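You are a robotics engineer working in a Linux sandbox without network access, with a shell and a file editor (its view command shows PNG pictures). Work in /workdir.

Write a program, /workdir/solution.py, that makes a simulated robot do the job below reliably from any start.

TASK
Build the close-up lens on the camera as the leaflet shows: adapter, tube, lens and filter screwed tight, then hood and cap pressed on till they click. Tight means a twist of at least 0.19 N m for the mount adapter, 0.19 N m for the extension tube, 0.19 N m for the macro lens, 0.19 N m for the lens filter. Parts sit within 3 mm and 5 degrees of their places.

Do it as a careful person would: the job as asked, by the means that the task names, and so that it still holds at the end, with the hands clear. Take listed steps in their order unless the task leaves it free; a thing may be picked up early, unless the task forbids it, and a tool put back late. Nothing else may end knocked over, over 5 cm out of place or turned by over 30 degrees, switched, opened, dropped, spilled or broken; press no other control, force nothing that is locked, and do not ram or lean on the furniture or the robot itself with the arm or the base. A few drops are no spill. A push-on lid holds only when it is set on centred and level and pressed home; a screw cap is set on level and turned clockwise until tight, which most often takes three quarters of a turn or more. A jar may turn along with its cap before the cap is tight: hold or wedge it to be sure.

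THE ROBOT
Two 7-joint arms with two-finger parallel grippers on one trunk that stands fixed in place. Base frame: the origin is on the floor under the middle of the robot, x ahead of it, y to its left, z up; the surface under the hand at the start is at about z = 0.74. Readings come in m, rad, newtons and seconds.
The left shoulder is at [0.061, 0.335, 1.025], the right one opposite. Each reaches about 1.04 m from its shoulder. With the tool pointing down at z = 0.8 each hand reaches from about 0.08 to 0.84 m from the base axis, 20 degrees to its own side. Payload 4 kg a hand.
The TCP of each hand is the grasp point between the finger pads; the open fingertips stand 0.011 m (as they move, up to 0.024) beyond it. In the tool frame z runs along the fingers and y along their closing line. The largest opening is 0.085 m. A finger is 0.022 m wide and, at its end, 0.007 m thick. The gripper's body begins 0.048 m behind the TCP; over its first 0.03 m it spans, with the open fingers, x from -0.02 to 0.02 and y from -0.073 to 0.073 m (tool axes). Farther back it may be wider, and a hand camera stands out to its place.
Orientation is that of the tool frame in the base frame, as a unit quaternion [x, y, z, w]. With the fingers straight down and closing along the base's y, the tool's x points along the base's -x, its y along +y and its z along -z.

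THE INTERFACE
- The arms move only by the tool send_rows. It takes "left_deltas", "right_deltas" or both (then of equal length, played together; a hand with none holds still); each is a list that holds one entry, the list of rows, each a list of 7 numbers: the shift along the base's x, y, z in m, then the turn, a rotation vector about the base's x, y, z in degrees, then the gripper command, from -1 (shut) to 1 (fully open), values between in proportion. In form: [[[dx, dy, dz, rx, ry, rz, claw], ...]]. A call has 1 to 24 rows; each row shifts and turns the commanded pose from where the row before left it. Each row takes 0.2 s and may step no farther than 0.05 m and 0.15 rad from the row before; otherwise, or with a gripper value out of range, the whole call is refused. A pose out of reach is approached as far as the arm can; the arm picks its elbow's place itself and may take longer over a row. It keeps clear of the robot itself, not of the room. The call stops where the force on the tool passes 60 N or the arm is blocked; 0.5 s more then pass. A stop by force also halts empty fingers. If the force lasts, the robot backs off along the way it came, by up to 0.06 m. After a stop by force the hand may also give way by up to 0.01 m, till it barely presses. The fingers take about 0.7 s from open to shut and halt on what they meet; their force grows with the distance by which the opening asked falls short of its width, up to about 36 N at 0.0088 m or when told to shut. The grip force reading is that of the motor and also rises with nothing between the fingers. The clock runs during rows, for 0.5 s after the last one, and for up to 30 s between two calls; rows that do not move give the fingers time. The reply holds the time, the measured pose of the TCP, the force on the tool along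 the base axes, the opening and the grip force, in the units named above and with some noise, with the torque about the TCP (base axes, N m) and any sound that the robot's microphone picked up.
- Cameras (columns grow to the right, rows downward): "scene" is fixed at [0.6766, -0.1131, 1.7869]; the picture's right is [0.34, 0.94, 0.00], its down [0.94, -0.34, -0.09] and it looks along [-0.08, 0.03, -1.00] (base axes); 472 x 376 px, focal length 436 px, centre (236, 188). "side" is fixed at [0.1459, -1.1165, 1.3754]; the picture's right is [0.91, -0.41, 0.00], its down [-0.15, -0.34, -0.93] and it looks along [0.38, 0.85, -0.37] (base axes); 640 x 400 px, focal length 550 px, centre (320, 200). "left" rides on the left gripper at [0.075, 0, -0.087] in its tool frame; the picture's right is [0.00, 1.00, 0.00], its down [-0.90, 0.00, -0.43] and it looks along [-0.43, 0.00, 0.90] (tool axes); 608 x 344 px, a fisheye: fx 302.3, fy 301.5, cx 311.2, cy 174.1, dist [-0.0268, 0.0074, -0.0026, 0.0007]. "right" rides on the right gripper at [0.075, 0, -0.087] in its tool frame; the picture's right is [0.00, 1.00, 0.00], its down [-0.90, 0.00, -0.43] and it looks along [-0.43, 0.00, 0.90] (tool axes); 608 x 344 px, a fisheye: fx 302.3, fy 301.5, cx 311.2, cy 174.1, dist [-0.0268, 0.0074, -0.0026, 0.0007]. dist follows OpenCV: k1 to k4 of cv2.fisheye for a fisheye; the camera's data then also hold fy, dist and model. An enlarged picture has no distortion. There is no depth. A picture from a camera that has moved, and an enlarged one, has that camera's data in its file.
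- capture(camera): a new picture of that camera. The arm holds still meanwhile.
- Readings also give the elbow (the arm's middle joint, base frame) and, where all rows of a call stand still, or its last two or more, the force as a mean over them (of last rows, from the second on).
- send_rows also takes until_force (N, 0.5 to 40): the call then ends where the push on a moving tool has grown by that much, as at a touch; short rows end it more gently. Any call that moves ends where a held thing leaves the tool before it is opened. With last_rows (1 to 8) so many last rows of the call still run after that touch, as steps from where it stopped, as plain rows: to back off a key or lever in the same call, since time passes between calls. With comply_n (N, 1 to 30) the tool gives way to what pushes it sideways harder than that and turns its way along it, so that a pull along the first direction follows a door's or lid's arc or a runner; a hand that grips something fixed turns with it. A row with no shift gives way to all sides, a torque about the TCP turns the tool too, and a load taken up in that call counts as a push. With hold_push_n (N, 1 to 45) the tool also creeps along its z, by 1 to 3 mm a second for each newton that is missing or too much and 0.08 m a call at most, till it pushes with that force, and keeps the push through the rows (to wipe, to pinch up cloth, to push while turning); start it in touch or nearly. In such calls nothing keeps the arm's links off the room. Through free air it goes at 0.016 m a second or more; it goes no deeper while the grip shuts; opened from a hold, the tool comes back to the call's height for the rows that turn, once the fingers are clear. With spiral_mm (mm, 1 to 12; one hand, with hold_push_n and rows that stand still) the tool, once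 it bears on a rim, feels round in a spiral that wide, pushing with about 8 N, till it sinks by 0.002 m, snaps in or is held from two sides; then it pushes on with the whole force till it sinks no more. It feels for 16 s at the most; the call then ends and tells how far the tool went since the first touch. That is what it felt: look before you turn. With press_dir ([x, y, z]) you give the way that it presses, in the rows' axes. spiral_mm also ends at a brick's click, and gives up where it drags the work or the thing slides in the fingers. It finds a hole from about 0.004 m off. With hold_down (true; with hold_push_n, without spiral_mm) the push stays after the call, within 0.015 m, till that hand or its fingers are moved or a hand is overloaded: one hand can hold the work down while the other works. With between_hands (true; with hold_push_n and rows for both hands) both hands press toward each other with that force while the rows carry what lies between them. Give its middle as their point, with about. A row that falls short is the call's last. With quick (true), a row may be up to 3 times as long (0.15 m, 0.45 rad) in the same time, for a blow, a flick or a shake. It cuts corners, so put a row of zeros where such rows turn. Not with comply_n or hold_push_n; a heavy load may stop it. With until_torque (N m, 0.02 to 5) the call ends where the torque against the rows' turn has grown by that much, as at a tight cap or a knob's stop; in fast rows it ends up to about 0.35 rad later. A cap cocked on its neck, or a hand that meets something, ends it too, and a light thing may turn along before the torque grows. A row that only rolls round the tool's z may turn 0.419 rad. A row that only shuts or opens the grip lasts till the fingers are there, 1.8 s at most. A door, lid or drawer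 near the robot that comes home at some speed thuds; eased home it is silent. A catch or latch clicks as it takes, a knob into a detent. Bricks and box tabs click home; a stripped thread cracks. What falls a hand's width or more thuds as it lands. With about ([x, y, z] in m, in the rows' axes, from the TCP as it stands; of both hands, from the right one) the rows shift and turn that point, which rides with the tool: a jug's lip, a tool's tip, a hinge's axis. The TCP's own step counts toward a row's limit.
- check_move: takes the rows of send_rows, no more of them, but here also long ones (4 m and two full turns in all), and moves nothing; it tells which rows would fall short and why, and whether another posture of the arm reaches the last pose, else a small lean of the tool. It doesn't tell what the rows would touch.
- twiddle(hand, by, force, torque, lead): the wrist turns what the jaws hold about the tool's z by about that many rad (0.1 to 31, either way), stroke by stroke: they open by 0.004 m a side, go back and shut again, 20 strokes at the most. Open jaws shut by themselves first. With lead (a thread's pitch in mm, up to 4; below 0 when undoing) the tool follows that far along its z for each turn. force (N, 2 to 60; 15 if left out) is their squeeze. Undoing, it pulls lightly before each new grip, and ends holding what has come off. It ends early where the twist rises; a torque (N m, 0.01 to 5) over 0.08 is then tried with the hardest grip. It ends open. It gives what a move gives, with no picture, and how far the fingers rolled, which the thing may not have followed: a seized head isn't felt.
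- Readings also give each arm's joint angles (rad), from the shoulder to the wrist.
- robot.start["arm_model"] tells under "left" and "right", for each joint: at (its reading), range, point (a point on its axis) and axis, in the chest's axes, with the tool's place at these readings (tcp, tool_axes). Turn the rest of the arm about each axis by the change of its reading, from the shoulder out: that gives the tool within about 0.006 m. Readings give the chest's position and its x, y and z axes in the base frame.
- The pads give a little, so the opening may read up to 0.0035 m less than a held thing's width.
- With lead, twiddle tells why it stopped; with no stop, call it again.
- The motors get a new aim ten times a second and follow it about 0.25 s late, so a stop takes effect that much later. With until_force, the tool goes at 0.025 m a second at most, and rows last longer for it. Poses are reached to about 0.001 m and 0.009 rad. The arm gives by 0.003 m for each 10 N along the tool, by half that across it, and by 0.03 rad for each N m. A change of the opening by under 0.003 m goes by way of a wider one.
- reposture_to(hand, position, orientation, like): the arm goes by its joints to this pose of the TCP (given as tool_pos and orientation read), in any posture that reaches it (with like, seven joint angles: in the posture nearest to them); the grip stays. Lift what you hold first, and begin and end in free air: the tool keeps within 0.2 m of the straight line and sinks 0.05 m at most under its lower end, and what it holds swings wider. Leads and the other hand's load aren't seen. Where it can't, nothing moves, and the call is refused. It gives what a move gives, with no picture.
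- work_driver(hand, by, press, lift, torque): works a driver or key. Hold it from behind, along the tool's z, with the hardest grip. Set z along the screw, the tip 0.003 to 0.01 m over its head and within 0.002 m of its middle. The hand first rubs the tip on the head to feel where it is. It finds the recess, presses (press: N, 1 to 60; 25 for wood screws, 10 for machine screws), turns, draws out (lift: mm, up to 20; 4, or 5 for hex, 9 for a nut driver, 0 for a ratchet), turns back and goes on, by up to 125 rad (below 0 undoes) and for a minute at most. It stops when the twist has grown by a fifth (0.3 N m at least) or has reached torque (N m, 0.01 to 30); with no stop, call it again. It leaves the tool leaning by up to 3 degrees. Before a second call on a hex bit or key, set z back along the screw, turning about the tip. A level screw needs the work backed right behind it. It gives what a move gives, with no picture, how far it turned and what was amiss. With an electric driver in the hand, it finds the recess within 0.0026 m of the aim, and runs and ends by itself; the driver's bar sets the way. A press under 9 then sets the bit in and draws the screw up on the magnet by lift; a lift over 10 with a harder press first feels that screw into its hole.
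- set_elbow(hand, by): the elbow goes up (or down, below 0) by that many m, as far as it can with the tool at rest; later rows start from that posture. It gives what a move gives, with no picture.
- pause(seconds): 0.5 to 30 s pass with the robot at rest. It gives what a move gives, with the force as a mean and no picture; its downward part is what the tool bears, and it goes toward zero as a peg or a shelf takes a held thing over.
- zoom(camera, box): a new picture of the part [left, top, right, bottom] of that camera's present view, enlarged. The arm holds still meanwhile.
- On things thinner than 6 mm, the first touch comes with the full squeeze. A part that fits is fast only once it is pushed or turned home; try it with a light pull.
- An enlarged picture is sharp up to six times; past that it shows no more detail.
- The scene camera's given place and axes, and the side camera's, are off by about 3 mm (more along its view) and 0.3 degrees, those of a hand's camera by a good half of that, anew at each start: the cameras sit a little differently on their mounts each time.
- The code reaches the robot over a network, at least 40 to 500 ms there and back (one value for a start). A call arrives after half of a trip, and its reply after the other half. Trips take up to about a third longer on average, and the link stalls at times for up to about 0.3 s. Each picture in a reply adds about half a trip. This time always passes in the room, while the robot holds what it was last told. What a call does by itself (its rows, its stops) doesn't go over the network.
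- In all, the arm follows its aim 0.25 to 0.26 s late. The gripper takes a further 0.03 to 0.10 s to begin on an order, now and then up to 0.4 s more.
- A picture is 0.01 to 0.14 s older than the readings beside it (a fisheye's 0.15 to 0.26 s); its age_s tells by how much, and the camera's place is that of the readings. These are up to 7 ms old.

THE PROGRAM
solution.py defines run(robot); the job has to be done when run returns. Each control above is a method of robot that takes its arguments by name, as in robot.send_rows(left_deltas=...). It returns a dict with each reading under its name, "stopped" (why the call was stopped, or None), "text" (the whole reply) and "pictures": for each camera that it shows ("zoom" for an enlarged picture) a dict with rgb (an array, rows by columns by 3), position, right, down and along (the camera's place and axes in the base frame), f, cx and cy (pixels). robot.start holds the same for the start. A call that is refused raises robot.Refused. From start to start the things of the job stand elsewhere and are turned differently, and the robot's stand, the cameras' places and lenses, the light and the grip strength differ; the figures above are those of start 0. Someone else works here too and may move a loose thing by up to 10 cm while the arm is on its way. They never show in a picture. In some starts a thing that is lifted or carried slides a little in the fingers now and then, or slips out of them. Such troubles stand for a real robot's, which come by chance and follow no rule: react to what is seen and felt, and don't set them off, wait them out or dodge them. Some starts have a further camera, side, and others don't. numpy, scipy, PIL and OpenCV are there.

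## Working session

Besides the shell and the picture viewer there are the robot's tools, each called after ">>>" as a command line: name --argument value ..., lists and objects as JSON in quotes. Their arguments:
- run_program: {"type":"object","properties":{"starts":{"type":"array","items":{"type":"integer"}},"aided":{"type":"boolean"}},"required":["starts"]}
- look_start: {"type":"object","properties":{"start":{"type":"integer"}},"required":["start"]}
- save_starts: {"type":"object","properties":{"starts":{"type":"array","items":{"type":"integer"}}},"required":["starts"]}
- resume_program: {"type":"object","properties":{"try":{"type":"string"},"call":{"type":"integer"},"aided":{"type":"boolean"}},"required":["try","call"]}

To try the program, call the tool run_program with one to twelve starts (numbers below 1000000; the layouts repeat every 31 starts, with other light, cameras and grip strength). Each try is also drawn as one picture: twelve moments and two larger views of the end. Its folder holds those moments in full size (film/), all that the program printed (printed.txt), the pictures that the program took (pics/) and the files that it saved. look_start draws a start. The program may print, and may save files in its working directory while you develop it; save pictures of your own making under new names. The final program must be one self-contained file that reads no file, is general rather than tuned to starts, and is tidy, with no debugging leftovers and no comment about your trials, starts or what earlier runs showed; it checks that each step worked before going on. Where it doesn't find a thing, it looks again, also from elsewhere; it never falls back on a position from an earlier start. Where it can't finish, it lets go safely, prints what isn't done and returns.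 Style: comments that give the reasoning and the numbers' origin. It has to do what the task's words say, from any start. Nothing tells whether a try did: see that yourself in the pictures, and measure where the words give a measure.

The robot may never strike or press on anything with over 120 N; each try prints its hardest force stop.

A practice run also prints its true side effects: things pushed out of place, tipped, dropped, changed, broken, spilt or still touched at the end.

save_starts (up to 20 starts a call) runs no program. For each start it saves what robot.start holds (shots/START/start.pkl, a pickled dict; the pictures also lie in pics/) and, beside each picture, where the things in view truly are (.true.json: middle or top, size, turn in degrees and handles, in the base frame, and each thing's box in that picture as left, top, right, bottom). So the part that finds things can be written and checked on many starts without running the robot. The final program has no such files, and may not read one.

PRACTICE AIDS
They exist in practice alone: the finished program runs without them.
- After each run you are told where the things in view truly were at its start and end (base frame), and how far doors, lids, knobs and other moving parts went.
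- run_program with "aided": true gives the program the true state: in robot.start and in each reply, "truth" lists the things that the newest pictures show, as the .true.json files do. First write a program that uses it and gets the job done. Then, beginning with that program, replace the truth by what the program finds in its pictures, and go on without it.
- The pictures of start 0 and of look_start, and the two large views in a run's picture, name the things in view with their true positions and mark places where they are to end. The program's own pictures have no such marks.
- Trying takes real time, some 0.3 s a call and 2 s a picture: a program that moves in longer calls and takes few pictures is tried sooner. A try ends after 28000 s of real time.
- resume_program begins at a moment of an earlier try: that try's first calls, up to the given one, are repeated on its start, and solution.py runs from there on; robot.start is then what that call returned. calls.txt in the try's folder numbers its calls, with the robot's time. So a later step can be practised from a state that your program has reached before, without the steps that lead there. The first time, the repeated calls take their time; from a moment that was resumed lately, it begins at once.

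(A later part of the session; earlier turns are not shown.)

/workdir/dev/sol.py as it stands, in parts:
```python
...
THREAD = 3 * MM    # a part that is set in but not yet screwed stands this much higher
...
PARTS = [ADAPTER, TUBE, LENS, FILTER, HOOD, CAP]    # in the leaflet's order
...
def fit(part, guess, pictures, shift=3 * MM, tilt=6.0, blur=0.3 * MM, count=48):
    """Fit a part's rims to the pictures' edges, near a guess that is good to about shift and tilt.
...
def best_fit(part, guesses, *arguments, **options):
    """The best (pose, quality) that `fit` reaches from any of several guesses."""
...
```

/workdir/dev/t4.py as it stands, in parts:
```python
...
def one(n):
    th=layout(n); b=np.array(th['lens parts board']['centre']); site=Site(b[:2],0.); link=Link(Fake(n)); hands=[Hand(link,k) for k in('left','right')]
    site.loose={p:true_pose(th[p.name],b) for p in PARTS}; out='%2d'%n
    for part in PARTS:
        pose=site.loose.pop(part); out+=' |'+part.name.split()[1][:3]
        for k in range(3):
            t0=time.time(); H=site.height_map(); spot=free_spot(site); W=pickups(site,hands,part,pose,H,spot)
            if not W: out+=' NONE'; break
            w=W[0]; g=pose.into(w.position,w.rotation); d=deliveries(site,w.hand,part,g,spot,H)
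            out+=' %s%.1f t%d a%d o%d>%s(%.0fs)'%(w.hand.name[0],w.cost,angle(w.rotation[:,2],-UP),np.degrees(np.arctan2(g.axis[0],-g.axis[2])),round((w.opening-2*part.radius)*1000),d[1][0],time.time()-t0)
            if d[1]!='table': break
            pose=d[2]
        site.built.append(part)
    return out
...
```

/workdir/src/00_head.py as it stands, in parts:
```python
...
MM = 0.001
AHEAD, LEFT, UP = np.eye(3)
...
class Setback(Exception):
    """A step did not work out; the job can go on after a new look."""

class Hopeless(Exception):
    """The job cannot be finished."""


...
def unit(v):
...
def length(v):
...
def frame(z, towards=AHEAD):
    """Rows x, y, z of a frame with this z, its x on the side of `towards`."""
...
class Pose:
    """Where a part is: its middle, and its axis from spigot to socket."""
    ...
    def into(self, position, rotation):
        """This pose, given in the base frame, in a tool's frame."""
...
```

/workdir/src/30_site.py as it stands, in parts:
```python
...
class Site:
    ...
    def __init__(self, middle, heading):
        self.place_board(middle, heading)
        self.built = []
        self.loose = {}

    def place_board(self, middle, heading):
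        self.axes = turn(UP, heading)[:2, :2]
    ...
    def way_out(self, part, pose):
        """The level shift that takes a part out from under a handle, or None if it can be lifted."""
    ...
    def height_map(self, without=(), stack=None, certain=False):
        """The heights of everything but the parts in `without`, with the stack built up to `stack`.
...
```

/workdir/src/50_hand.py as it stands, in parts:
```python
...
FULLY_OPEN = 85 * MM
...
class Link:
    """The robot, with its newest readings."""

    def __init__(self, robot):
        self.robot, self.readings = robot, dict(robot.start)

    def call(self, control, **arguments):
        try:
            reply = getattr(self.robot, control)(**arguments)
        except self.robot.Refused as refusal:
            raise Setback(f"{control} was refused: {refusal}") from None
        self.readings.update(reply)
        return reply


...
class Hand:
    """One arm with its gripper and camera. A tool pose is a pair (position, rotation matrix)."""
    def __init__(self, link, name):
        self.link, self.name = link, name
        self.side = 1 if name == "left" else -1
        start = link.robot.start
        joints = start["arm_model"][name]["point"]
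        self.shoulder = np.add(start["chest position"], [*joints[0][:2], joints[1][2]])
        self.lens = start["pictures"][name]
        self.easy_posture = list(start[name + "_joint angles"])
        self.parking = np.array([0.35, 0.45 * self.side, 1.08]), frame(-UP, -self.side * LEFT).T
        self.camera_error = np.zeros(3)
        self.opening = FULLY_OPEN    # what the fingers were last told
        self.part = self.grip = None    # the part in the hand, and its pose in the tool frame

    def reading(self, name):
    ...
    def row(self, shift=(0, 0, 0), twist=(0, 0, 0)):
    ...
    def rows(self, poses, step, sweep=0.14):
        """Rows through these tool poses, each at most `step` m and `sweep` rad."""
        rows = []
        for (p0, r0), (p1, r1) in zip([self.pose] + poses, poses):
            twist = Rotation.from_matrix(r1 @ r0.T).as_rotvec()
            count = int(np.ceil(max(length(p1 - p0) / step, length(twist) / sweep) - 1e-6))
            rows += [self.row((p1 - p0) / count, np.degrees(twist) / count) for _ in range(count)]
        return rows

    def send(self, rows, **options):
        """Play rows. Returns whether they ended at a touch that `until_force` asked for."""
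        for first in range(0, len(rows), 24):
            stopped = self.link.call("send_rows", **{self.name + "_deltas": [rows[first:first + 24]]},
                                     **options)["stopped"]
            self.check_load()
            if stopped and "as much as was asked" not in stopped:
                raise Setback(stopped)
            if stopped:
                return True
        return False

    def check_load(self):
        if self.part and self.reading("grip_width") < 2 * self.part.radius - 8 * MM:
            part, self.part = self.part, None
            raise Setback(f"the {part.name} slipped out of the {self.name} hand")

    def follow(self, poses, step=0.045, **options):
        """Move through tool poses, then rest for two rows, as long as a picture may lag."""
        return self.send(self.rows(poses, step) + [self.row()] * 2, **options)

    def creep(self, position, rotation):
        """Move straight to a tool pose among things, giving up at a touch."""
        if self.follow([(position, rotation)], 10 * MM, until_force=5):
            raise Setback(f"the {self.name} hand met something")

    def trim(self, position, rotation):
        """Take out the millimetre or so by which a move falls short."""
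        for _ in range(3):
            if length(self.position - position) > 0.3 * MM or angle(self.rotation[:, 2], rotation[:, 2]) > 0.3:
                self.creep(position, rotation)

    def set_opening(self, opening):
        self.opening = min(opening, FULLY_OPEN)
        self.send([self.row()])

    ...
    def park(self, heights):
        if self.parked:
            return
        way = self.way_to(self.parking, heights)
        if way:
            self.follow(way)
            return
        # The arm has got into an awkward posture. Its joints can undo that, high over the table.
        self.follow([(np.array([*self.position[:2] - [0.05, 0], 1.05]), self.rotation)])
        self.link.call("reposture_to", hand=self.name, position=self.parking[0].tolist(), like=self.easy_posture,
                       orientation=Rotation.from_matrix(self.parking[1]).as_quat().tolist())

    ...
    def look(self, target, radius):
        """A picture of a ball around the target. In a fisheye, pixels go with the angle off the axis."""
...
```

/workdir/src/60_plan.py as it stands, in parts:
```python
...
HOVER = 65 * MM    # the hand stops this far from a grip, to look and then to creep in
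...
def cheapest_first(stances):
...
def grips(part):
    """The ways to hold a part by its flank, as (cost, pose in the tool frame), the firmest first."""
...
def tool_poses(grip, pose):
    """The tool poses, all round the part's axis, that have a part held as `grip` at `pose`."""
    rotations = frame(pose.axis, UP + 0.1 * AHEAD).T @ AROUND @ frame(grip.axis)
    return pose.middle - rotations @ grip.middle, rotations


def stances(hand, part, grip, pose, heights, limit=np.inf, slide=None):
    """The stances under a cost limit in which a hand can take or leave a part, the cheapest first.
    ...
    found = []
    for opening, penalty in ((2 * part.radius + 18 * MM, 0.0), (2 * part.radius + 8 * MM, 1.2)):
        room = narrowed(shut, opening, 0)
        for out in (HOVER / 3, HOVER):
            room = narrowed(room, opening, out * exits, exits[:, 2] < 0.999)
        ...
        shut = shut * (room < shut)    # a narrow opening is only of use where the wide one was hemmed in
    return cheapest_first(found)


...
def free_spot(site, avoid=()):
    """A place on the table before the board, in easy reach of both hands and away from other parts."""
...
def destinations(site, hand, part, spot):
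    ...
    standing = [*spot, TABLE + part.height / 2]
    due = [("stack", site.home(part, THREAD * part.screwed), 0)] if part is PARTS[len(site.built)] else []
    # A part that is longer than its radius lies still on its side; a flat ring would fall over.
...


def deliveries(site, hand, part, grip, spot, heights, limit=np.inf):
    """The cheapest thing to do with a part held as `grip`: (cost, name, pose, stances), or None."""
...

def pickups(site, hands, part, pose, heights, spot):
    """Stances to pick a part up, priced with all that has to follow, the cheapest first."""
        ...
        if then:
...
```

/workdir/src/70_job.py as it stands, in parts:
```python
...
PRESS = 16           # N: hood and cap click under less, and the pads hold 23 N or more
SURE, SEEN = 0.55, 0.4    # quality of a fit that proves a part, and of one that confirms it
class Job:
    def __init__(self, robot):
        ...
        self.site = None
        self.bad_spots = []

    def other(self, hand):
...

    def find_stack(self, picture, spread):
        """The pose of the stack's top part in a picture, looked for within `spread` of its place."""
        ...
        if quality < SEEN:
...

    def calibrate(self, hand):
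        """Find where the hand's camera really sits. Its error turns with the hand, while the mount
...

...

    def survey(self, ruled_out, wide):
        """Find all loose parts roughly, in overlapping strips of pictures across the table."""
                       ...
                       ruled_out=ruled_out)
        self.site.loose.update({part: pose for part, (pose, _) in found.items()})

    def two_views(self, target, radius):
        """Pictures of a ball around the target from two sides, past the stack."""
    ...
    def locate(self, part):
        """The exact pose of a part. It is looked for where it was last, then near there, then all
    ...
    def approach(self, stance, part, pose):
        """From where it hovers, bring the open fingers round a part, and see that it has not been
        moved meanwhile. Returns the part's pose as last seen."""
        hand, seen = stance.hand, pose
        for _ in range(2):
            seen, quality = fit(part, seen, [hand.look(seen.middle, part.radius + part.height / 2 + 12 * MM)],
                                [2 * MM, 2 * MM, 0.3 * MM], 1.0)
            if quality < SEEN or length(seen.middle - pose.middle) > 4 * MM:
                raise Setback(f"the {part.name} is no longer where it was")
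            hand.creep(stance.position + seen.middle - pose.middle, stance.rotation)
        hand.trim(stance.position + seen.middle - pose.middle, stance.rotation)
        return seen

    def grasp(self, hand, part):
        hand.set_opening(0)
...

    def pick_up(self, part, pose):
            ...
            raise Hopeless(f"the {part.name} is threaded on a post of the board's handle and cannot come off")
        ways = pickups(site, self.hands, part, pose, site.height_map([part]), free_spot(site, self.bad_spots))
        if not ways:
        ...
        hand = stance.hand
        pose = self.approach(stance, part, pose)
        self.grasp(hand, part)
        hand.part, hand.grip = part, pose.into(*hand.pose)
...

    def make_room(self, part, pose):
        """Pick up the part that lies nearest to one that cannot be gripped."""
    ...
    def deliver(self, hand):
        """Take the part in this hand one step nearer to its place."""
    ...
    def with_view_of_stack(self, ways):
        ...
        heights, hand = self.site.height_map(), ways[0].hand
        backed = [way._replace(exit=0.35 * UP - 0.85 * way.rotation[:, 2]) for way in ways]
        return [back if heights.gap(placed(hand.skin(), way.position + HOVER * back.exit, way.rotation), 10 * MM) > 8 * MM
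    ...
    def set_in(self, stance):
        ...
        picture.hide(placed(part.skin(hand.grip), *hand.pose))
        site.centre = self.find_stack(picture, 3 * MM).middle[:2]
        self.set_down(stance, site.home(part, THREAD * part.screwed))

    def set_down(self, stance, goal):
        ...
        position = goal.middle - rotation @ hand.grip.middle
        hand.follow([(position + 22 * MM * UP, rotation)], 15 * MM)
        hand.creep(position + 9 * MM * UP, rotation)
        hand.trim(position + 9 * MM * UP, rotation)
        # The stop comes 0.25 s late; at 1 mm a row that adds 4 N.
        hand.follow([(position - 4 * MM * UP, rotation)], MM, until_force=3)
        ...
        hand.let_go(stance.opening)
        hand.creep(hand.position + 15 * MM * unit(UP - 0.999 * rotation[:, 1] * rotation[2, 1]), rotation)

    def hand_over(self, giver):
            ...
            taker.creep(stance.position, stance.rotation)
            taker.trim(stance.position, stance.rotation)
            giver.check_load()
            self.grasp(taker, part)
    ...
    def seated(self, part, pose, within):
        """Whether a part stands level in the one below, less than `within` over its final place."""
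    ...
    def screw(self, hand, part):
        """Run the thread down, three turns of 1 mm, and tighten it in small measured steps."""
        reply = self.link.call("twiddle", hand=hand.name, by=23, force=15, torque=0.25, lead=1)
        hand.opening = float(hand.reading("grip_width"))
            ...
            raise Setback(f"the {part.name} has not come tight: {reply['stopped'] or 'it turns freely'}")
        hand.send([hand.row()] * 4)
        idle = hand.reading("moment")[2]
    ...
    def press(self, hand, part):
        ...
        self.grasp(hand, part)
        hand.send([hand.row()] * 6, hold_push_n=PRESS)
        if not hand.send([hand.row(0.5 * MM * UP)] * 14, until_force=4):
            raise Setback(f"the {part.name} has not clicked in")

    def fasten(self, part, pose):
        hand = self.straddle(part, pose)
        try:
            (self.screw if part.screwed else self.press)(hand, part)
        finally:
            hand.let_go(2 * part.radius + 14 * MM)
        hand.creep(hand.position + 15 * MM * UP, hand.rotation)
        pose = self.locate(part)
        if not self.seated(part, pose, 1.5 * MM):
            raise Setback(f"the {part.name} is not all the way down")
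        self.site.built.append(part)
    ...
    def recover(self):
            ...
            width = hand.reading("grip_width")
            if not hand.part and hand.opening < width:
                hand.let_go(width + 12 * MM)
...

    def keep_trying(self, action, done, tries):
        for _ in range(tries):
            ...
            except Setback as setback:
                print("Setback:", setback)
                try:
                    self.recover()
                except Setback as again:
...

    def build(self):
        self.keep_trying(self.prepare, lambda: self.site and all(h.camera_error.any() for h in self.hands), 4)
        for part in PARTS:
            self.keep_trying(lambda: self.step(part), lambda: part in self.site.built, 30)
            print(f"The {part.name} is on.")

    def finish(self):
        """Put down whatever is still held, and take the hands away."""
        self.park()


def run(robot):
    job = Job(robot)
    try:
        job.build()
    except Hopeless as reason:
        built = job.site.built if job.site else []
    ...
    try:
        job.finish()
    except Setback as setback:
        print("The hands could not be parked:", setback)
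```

```bash
cd /workdir && awk '$1>=170 && $1<=202' runs/013_start17/log.txt | cut -c1-220; grep -A8 "= search  \[adapter, tube" runs/013_start3/log.txt | cut -c1-150; grep "twiddle\|check:\|Mz 0.[23]" runs/013_start3/log.txt | cut -c1-250
```

```text
 170.1        . r 13  [ 595.3 -337.9  838.4] t16.8 F [-0.5  0.  -0.7] Mz 0.03 w74.5 j [ 1.  -0.9  1.2  0.8] 
 170.1     = go_to -> St(right c9.1 p[ 580 -330  776] tilt17 roll103 o74)  
 170.1     > approach  St(right c9.1 p[ 580 -330  776] tilt17 roll103 o74) cap (577.8 -324.9 757.0 tilt 27.1 az -90)
 170.1      = fit cap (577.8 -324.9 757.0 tilt 27.1 az -90) [pic25] [0.002, 0.002, 0.0003] 1 -> ((578.3 -325.3 756.7 tilt 27.1 az -90) 0.9219) TRUE [ 578 -324  757] tilt 27 
 174.4        . r 9 {'until_force': 5} [ 579.8 -329.   776.1] t16.6 F [ 0.5  0.4 -0.2] Mz -0.03 w73.7 j [ 1.1 -0.8  1.1  0.8] 
 174.4      = fit cap (578.3 -325.3 756.7 tilt 27.1 az -90) [pic26] [0.002, 0.002, 0.0003] 1 -> ((578.0 -325.3 756.6 tilt 27.1 az -90) 0.8569) TRUE [ 578 -324  757] tilt 27 
 176.4        . r 3 {'until_force': 5} [ 581.1 -330.7  775.8] t17.3 F [-0.1  0.2  0.5] Mz -0.01 w74.6 j [ 1.1 -0.8  1.1  0.8] 
 177.8        . r 3 {'until_force': 5} [ 580.1 -330.2  775.4] t16.8 F [ 0.3  0.9 -0.2] Mz 0.00 w74.6 j [ 1.1 -0.8  1.1  0.8] 
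 179.2        . r 3 {'until_force': 5} [ 580.7 -330.8  775.2] t16.6 F [ 0.1  0.2 -0.4] Mz 0.01 w74.6 j [ 1.1 -0.8  1.1  0.8] 
 180.6        . r 3 {'until_force': 5} [ 581.  -330.   775.5] t17.3 F [ 0.4 -0.1  0. ] Mz 0.01 w74.6 j [ 1.1 -0.8  1.1  0.8] 
 180.6     = approach -> (578.0 -325.3 756.6 tilt 27.1 az -90) TRUE [ 578 -324  757] tilt 27 
 182.5       . r 1  [ 581.1 -330.1  775.6] t17.3 F [ 0.2 -0.6  0.1] Mz 0.00 w55.4 j [ 1.1 -0.8  1.1  0.8] 
 184.0       . r 3 {'until_force': 5} [ 580.7 -330.   777.1] t17.3 F [-0.3  0.4  0.9] Mz 0.00 w55.4 j [ 1.1 -0.8  1.1  0.8] 
 186.1       . r 5 {'until_force': 5} [ 580.6 -353.   776.1] t17.3 F [0.3 0.1 0.2] Mz 0.00 w55.4 j [ 1.1 -0.8  1.1  0.8] 
 188.1       . r 4 {'until_force': 5} [ 584.5 -355.2  795.5] t17.3 F [-0.4  0.1  0.5] Mz 0.01 w55.4 j [ 1.1 -0.8  1.2  0.8] 
 189.9       . r 5  [ 593.5 -361.5  839. ] t17.3 F [ 0.   0.4 -0.1] Mz 0.02 w54.7 j [ 1.  -0.9  1.3  0.8] 
 189.9  > deliver  right
 189.9   > measure_grip  right
 189.9    = fit cap (590.4 -356.7 820.0 tilt 27.1 az -90) [pic27] 0.002 4 -> ((589.8 -356.4 815.3 tilt 23.9 az -84) 0.7921) TRUE [ 590 -355  816] tilt 24 
 189.9    = best_fit cap [(589.8 -356.4 815.3 tilt 23.9 az -84), (587.8 -362.8 822.8 tilt 14.9 az -51), (587.8 -362.8 822.8 tilt 27.1 az -90), (587.8 -362.8 822.8 tilt 43.3 az [pic27] 0.003 8 -> ((589.8 -356.3 815.3 tilt
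 189.9   = measure_grip -> True  2s
 189.9   = deliveries  right cap (-1.4 0.3 24.5 tilt 170.1 az -179) [0.455 0.   ]  -> (5.494 table (454.6 0.0 747.0 tilt 0.0 az 0) [31: St(right c0.5 p[449   1 771] tilt10 roll68 o74)]) TRUE [ 590 -355  816] tilt 24 
 189.9   > go_to  [31: St(right c0.5 p[449   1 771] tilt10 roll68 o74)]
 198.3      . r 19  [450.    1.8 835.5] t9.8 F [ 0.2 -1.3  0.3] Mz 0.00 w0.0 j [ 0.9 -1.   1.1  1.4] stopped in row 19 (right hand): the held thing left the tool; the commanded
 198.3   ! go_to Setback('the hood cap slipped out of the right hand')
 198.3  ! deliver Setback('the hood cap slipped out of the right hand')
 198.3  > recover 
 199.2     . l 1  [ 347.9  445.2 1079. ] t0.3 F [ 0.5 -0.5 -0.2] Mz -0.02 w85.2 j [ 0.  -0.1  1.4  2. ] 
 201.7     . r 5 {'until_force': 10} [450.6   1.7 866.3] t9.8 F [-0.8 -0.4 -0.6] Mz -0.01 w0.0 j [ 0.9 -1.1  1.2  1.4] 
 201.7  > locate  adapter
 201.7   > inspect  adapter (651.8 -317.3 760.0 tilt 0.4 az -89)
 201.7    > go_to  [125: St(right c2.3 p[ 652 -317  885] tilt0 roll12 o85)]
 103.2    = search  [adapter, tube, lens, filter, hood, cap] [pic9, pic10, pic11, pic12, pic13, pic14, pic15, pic16, pic17, pic18, pic19, pic20] [ 0.4
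 103.2          cap (720.7 -357.1 758.1 tilt 1.6 az 141) 0.82 TRUE [ 721 -357  758] tilt 0
 103.2          filter (520.0 -35.6 745.4 tilt 1.0 az -0) 0.79 TRUE [520 -35 746] tilt 0
 103.2          tube (569.2 149.4 762.8 tilt 29.3 az -180) 0.73 TRUE [570 149 764] tilt 30
 103.2          lens (875.2 -57.9 789.0 tilt 74.8 az -172) 0.39 TRUE [846 -62 774] tilt 8
 103.2          hood (698.1 28.2 764.6 tilt 0.2 az -112) 0.74 TRUE [698  28 766] tilt 0
 103.2          adapter (719.9 -228.2 759.9 tilt 1.3 az 15) 0.73 TRUE [ 720 -228  760] tilt 0
 103.2   > inspect  adapter (719.9 -228.2 759.9 tilt 1.3 az 15)
 103.2    > go_to  [155: St(right c0.0 p[ 720 -228  884] tilt0 roll164 o85)]
 286.6      . r twiddle {'by': 23, 'force': 15, 'torque': 0.25, 'lead': 1} [ 695.4 -120.   820.6] t0.8 F [-0.8 -1.5  0.5] Mz -0.03 w70.0 j [ 1.1  0.5  1.3 -2.8]  fingers rolled=15.882
 290.1       check: right hand would fall short: row 3, 4, 5, 6, 7, 8, 9, 10, 11, 12, 13, 14 (row 3: joint 7 at its end (1 is at the shoulder); short by 0.003 m and 0.244 rad; another posture of the arm reaches the last pose)
 335.4      . r twiddle {'by': 23, 'force': 15, 'torque': 0.25, 'lead': 1} [ 695.8 -120.3  819.6] t0.4 F [ 0.  -0.7 -0.2] Mz 0.03 w69.1 j [ 1.1  0.3  1.3 -1.3] the twist at the wrist rose to the torque asked for fingers rolled=2.653
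 340.8      . r 4  [ 695.8 -120.1  819.8] t0.5 F [-0.7  0.8 -0.4] Mz 0.31 w54.7 j [ 1.1  0.3  1.3 -1.3] 
 342.4      . r 4  [ 695.8 -120.1  819.8] t0.5 F [-1.5  1.9  0.5] Mz 0.37 w54.7 j [ 1.1  0.3  1.3 -1.4] 
```

View /workdir/runs/013_start17/film.png

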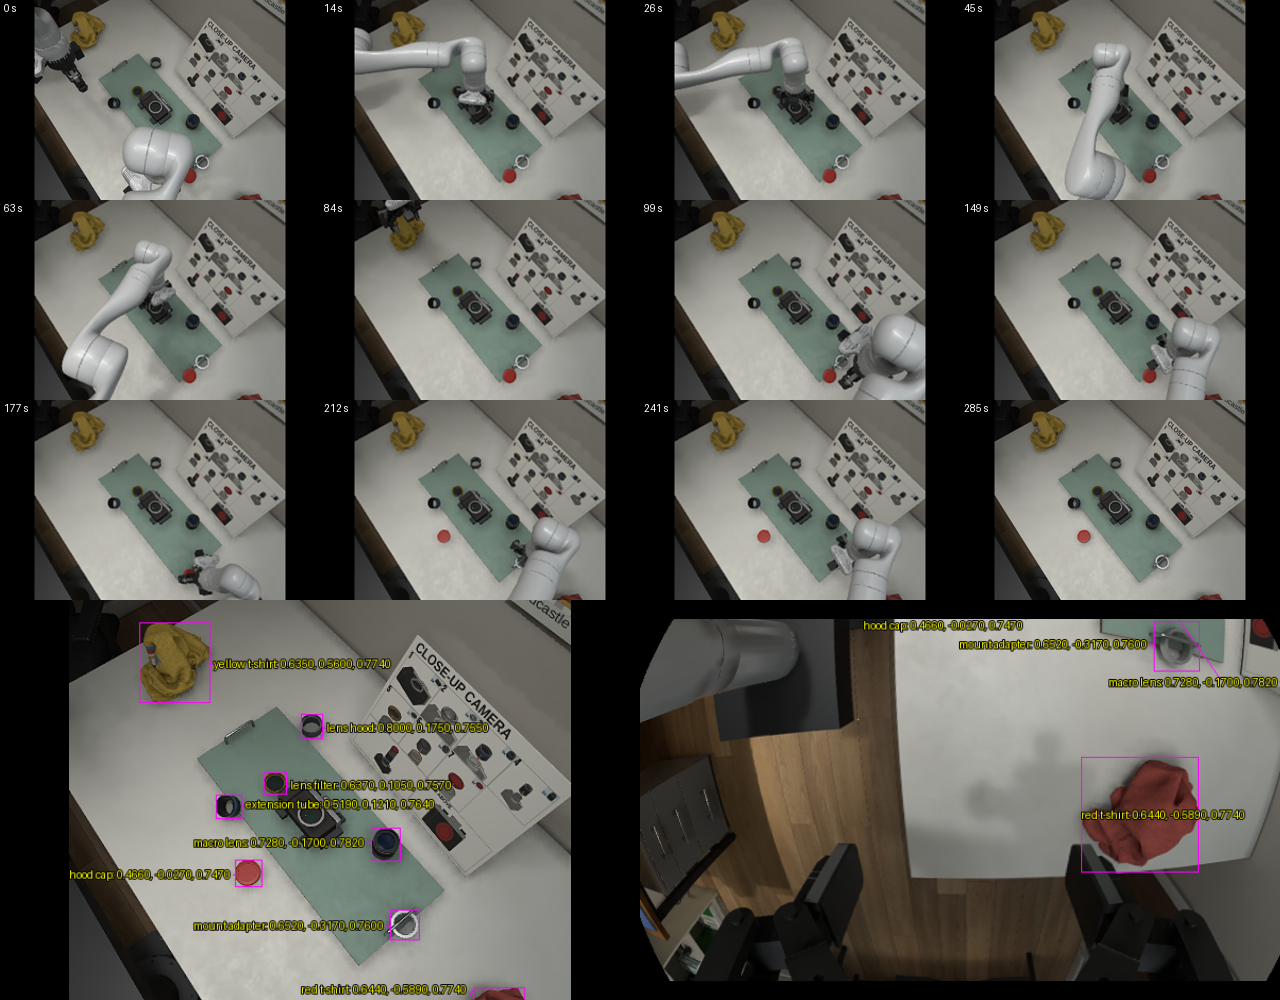

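```bash
cd /workdir
python3 - <<'E'
def sub(p,a,b,n=1):
    s=open(p).read(); assert s.count(a)>=1,(p,a); open(p,'w').write(s.replace(a,b))
def cut(p,a,b,new=''):
    s=open(p).read(); i=s.index(a); j=s.index(b,i); open(p,'w').write(s[:i]+new+s[j:])
H='/workdir/src/50_hand.py'; P='/workdir/src/60_plan.py'; J='/workdir/src/70_job.py'; S='/workdir/src/30_site.py'
sub(H,"        self.opening = FULLY_OPEN    # what the fingers were last told\n","        self.aim, self.opening = self.position, FULLY_OPEN    # what arm and fingers were last told\n")
sub(H,"zip([self.pose] + poses, poses)","zip([(self.aim, self.rotation)] + poses, poses)")
cut(H,"    def send(self","    def check_load",'''    def send(self, rows, **options):
        """Play rows. Returns whether they ended at a touch that `until_force` asked for."""
        for first in range(0, len(rows), 24):
            part = rows[first:first + 24]
            stopped = self.link.call("send_rows", **{self.name + "_deltas": [part]}, **options)["stopped"]
            # Rows add up from the commanded pose, which each move misses anew by about 0.4 mm.
            # So the reading only corrects the sum gently, unless the robot has changed the aim itself.
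            self.aim = self.aim + np.sum(part, 0)[:3]
            astray = stopped or "hold_push_n" in options or length(self.position - self.aim) > 3 * MM
            self.aim = self.aim + (1 if astray else 0.25) * (self.position - self.aim)
            self.check_load()
            if stopped and "as much as was asked" not in stopped:
                raise Setback(stopped)
            if stopped:
                return True
        return False

    def act(self, control, **arguments):
        """Use a control that moves the arm by itself."""
        reply = self.link.call(control, hand=self.name, **arguments)
        self.aim = self.position
        return reply

''')
cut(H,"    def trim(","    def set_opening")
sub(H,'''        self.link.call("reposture_to", hand=self.name, position=self.parking[0].tolist(), like=self.easy_posture,
                       orientation=Rotation.from_matrix(self.parking[1]).as_quat().tolist())''','''        self.act("reposture_to", position=self.parking[0].tolist(), like=self.easy_posture,
                 orientation=Rotation.from_matrix(self.parking[1]).as_quat().tolist())''')
sub(H,'''        if self.follow([(position, rotation)], 10 * MM, until_force=5):
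            raise Setback(f"the {self.name} hand met something")''','''        if self.follow([(position, rotation)], 10 * MM, until_force=5):
            raise Bump(f"the {self.name} hand met something")''')
sub(H,'''    def creep(self, position, rotation):
        """Move straight to a tool pose among things, giving up at a touch."""
''','''    def creep(self, position, rotation=None):
        """Move straight to a tool pose among things, giving up at a touch."""
        rotation = self.rotation if rotation is None else rotation
''')
sub(H,'''        self.robot, self.readings = robot, dict(robot.start)
''','''        self.robot, self.readings, self.sounds = robot, dict(robot.start), []
''')
sub(H,'''        self.readings.update(reply)
''','''        self.readings.update(reply)
        self.sounds += [reply["heard"]] if reply.get("heard") else []
''')
sub(H,'"""The robot, with its newest readings."""','"""The robot, with its newest readings and the sounds that it has heard."""')
sub('/workdir/src/00_head.py','''class Hopeless(''','''class Bump(Setback):
    """A hand touched something that was not known to be there."""


class Hopeless(''')
sub(P,"frame(pose.axis, UP + 0.1 * AHEAD).T","frame(pose.axis, AHEAD if abs(pose.axis[2]) > 0.99 else UP).T")
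sub(P,"if part is PARTS[len(site.built)] else []","if part is site.due else []")
cut(P,"def pickups(","    return cheapest_first(found)",'''def pickups(site, hands, part, pose, heights, spot, failed):
    """Stances to pick a part up, priced with all that has to follow, the cheapest first.
    Those that are like a stance in which it has `failed` cost more."""
    def doubt(way):
        return 3 * sum(length(way.position - bad.position) < 20 * MM
                       and abs(way.rotation[:, 1] @ bad.rotation[:, 1]) > 0.9 for bad in failed)

    found, limit, slide = [], 40.0, site.way_out(part, pose)
    for (firmness, grip), hand in itertools.product(grips(part), hands):
        ways = cheapest_first(way._replace(cost=firmness + way.cost + doubt(way))
                              for way in stances(hand, part, grip, pose, heights, limit - firmness, slide))
        then = ways and deliveries(site, hand, part, grip, spot, heights, limit - ways[0].cost)
        if then:
            found += [way._replace(cost=way.cost + then[0]) for way in ways[:8]]
            limit = min(limit, ways[0].cost + then[0] + 0.2)
''')
sub(S,"        self.built = []\n        self.loose = {}\n","        self.built = []\n        self.loose = {}\n        self.due = None    # the part that is to go on the stack next\n")
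sub(J,"        self.bad_spots = []\n","        self.bad_spots, self.bad_stances = [], []\n        self.bumped = False\n")
cut(J,"        hand, seen = stance.hand, pose","    def grasp(",'''        hand, seen = stance.hand, pose
        for _ in range(2):
            seen, quality = fit(part, seen, [hand.look(seen.middle, part.radius + part.height / 2 + 12 * MM)],
                                [2 * MM, 2 * MM, 0.3 * MM], 1.0)
            if quality < SEEN or length(seen.middle - pose.middle) > 4 * MM:
                raise Setback(f"the {part.name} is no longer where it was")
            if length(stance.position + seen.middle - pose.middle - hand.position) > MM:
                hand.creep(stance.position + seen.middle - pose.middle, stance.rotation)
        return seen

''')
sub(J,"ways = pickups(site, self.hands, part, pose, site.height_map([part]), free_spot(site, self.bad_spots))","ways = pickups(site, self.hands, part, pose, site.height_map([part]), free_spot(site, self.bad_spots),\n                       self.bad_stances)")
cut(J,"        pose = self.approach(stance, part, pose)\n        self.grasp","    def make_room",'''        self.bad_stances.append(stance)
        pose = self.approach(stance, part, pose)
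        self.grasp(hand, part)
        self.bad_stances.pop()
        hand.part, hand.grip = part, pose.into(*hand.pose)
        del site.loose[part]
        slide = site.way_out(part, pose)
        if slide is not None:
            hand.creep(hand.aim + 1.5 * MM * UP)
            hand.creep(hand.aim + slide)
        hand.creep(hand.aim + 20 * MM * stance.exit)
        hand.follow([(hand.aim + (HOVER - 20 * MM) * stance.exit, hand.rotation)], 15 * MM)

''')
sub(J,'''        hand.follow([(position + 22 * MM * UP, rotation)], 15 * MM)
        hand.creep(position + 9 * MM * UP, rotation)
        hand.trim(position + 9 * MM * UP, rotation)
''','''        hand.creep(position + 22 * MM * UP, rotation)
        hand.creep(position + 9 * MM * UP, rotation)
''')
sub(J,"hand.creep(hand.position + 15 * MM * unit(UP - 0.999 * rotation[:, 1] * rotation[2, 1]), rotation)","hand.creep(hand.aim + 15 * MM * unit(UP - 0.999 * rotation[:, 1] * rotation[2, 1]))")
sub(J,"            taker.trim(stance.position, stance.rotation)\n","")
sub(J,"hand.creep(hand.position + 15 * MM * UP, hand.rotation)","hand.creep(hand.aim + 15 * MM * UP)")
sub(J,"exit=0.35 * UP - 0.85 * way.rotation[:, 2]","exit=0.35 * UP - 1.0 * way.rotation[:, 2]")
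cut(J,"    def find_stack(","    def calibrate(",'''    def find_stack(self, picture):
        """Correct the stack's place from a picture that shows a third or more of its top."""
        top = self.site.top_part
        home = self.site.home(top)
        pose, quality = fit(top, home, [picture], [2 * MM, 2 * MM, 0.4 * MM], 0.5)
        if quality < SEEN:
            pose, quality = best_fit(top, [Pose(home.middle + [x * MM, y * MM, 0]) for x in (-5, 0, 5) for y in (-5, 0, 5)],
                                     [picture], [2.5 * MM, 2.5 * MM, 0.4 * MM], 0.5)
        if quality < 0.25:
            raise Setback(f"the {top.name} is not to be seen at its place")
        self.site.centre = pose.middle[:2]

''')
sub(J,"        site.centre = self.find_stack(picture, 3 * MM).middle[:2]\n","        self.find_stack(picture)\n        self.link.sounds.clear()\n")
cut(J,'        reply = self.link.call("twiddle"','        hand.send([hand.row()] * 4)','''        for _ in range(2):    # a call does 16 rad at most
            stopped = hand.act("twiddle", by=16, force=15, torque=0.25, lead=1)["stopped"]
            hand.opening = 2 * part.radius + 14 * MM
            if stopped:
                break
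        if "twist" not in (stopped or ""):
            raise Setback(f"the {part.name} has not come tight: {stopped or 'it turns freely'}")
''')
cut(J,"        hand.send([hand.row()] * 6, hold_push_n=PRESS)","    def fasten(",'''        hand.send([hand.row()] * 6, hold_push_n=PRESS)
        for _ in range(14):
            hand.send([hand.row(0.7 * MM * UP)] + [hand.row()] * 3)
            if hand.reading("force")[2] < -2.5:
                return
        raise Setback(f"the {part.name} has not clicked in")

''')
sub(J,'''            return
        pose = self.locate(part)
        if self.seated(part, pose, THREAD''','''            return
        if self.bumped:
            self.survey()
        pose = self.locate(part)
        if self.seated(part, pose, THREAD''')
sub(J,"def survey(self, ruled_out, wide):","def survey(self, ruled_out=(), wide=False):")
sub(J,"        self.site.loose.update({part: pose for part, (pose, _) in found.items()})\n","        self.site.loose.update({part: pose for part, (pose, _) in found.items()})\n        self.bumped = False\n")
sub(J,"hand.opening < width:","hand.opening < width - 3 * MM:")
sub(J,'''                print("Setback:", setback)
                try:''','''                print("Setback:", setback)
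                self.bumped |= isinstance(setback, Bump)
                try:''')
sub(J,"        for part in PARTS:\n            self.keep_trying","        for part in PARTS:\n            self.site.due = part\n            self.keep_trying")
cut(J,'''        """Put down whatever''','def run(','''        """Put down whatever is still held, and take the hands away."""
        for hand in self.hands * 3:
            if hand.part:
                self.site.due = None
                self.attempt(lambda: self.deliver(hand))
        self.attempt(self.park)


''')
cut(J,"    def keep_trying","    def build(",'''    def attempt(self, action):
        for step in (action, self.recover):
            try:
                step()
                return
            except Setback as setback:
                print("Setback:", setback)
                self.bumped |= isinstance(setback, Bump)

    def keep_trying(self, action, done, tries):
        for _ in range(tries):
            self.attempt(action)
            if done():
                return
        raise Hopeless("too many setbacks")

''')
cut(J,"    try:\n        job.finish()",'        print("The hands could not',"")
sub(J,'        print("The hands could not be parked:", setback)\n','    job.finish()\n')
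sub(J,"lambda: part in self.site.built, 30)","lambda: part in self.site.built, 16)")
E
python3 build.py wrap; sed -i 's/spot); *$/spot,[]);/; s/pickups(site,hands,part,pose,H,spot)/pickups(site,hands,part,pose,H,spot,[])/; s/pose=site.loose.pop(part); out/site.due=part; pose=site.loose.pop(part); out/' dev/t4.py; OMP_NUM_THREADS=1 timeout 560 python3 dev/t4.py 17 26; tail -50 src/70_job.py
```

```text
17 |ada r7.6 t0 a0 o18>s(6s) |tub r2.1 t28 a0 o18>s(4s) |len r1.4 t6 a7 o18>s(2s) |fil l3.7 t6 a7 o18>s(3s) |hoo l2.3 t14 a14 o18>s(3s) |cap r5.6 t20 a-6 o18>s(5s)
26 |ada l2.7 t20 a7 o18>s(4s) |tub l3.3 t4 a29 o18>s(4s) |len r12.1 t20 a-109 o18>t(7s) r5.0 t50 a40 o18>s(7s) |fil l3.8 t2 a-14 o18>s(3s) |hoo l0.7 t0 a0 o18>s(2s) |cap l3.6 t0 a0 o18>s(3s)

    def recover(self):
        """Open fingers that have shut on nothing useful, and get them out from among the things."""
        for hand in self.hands:
            width = hand.reading("grip_width")
            if not hand.part and hand.opening < width - 3 * MM:
                hand.let_go(width + 12 * MM)
            if hand.position[2] < OVER_LOOSE_PARTS + 25 * MM:
                hand.follow([(hand.position + 30 * MM * UP, hand.rotation)], 10 * MM, until_force=10)

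    def attempt(self, action):
        for step in (action, self.recover):
            try:
                step()
                return
            except Setback as setback:
                print("Setback:", setback)
                self.bumped |= isinstance(setback, Bump)

    def keep_trying(self, action, done, tries):
        for _ in range(tries):
            self.attempt(action)
            if done():
                return
        raise Hopeless("too many setbacks")

    def build(self):
        self.keep_trying(self.prepare, lambda: self.site and all(h.camera_error.any() for h in self.hands), 4)
        for part in PARTS:
            self.site.due = part
            self.keep_trying(lambda: self.step(part), lambda: part in self.site.built, 16)
            print(f"The {part.name} is on.")

    def finish(self):
        """Put down whatever is still held, and take the hands away."""
        for hand in self.hands * 3:
            if hand.part:
                self.site.due = None
                self.attempt(lambda: self.deliver(hand))
        self.attempt(self.park)


def run(robot):
    job = Job(robot)
    try:
        job.build()
    except Hopeless as reason:
        built = job.site.built if job.site else []
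        print(f"Stopped: {reason}. Not done:", ", ".join(part.name for part in PARTS if part not in built))
    job.finish()
```

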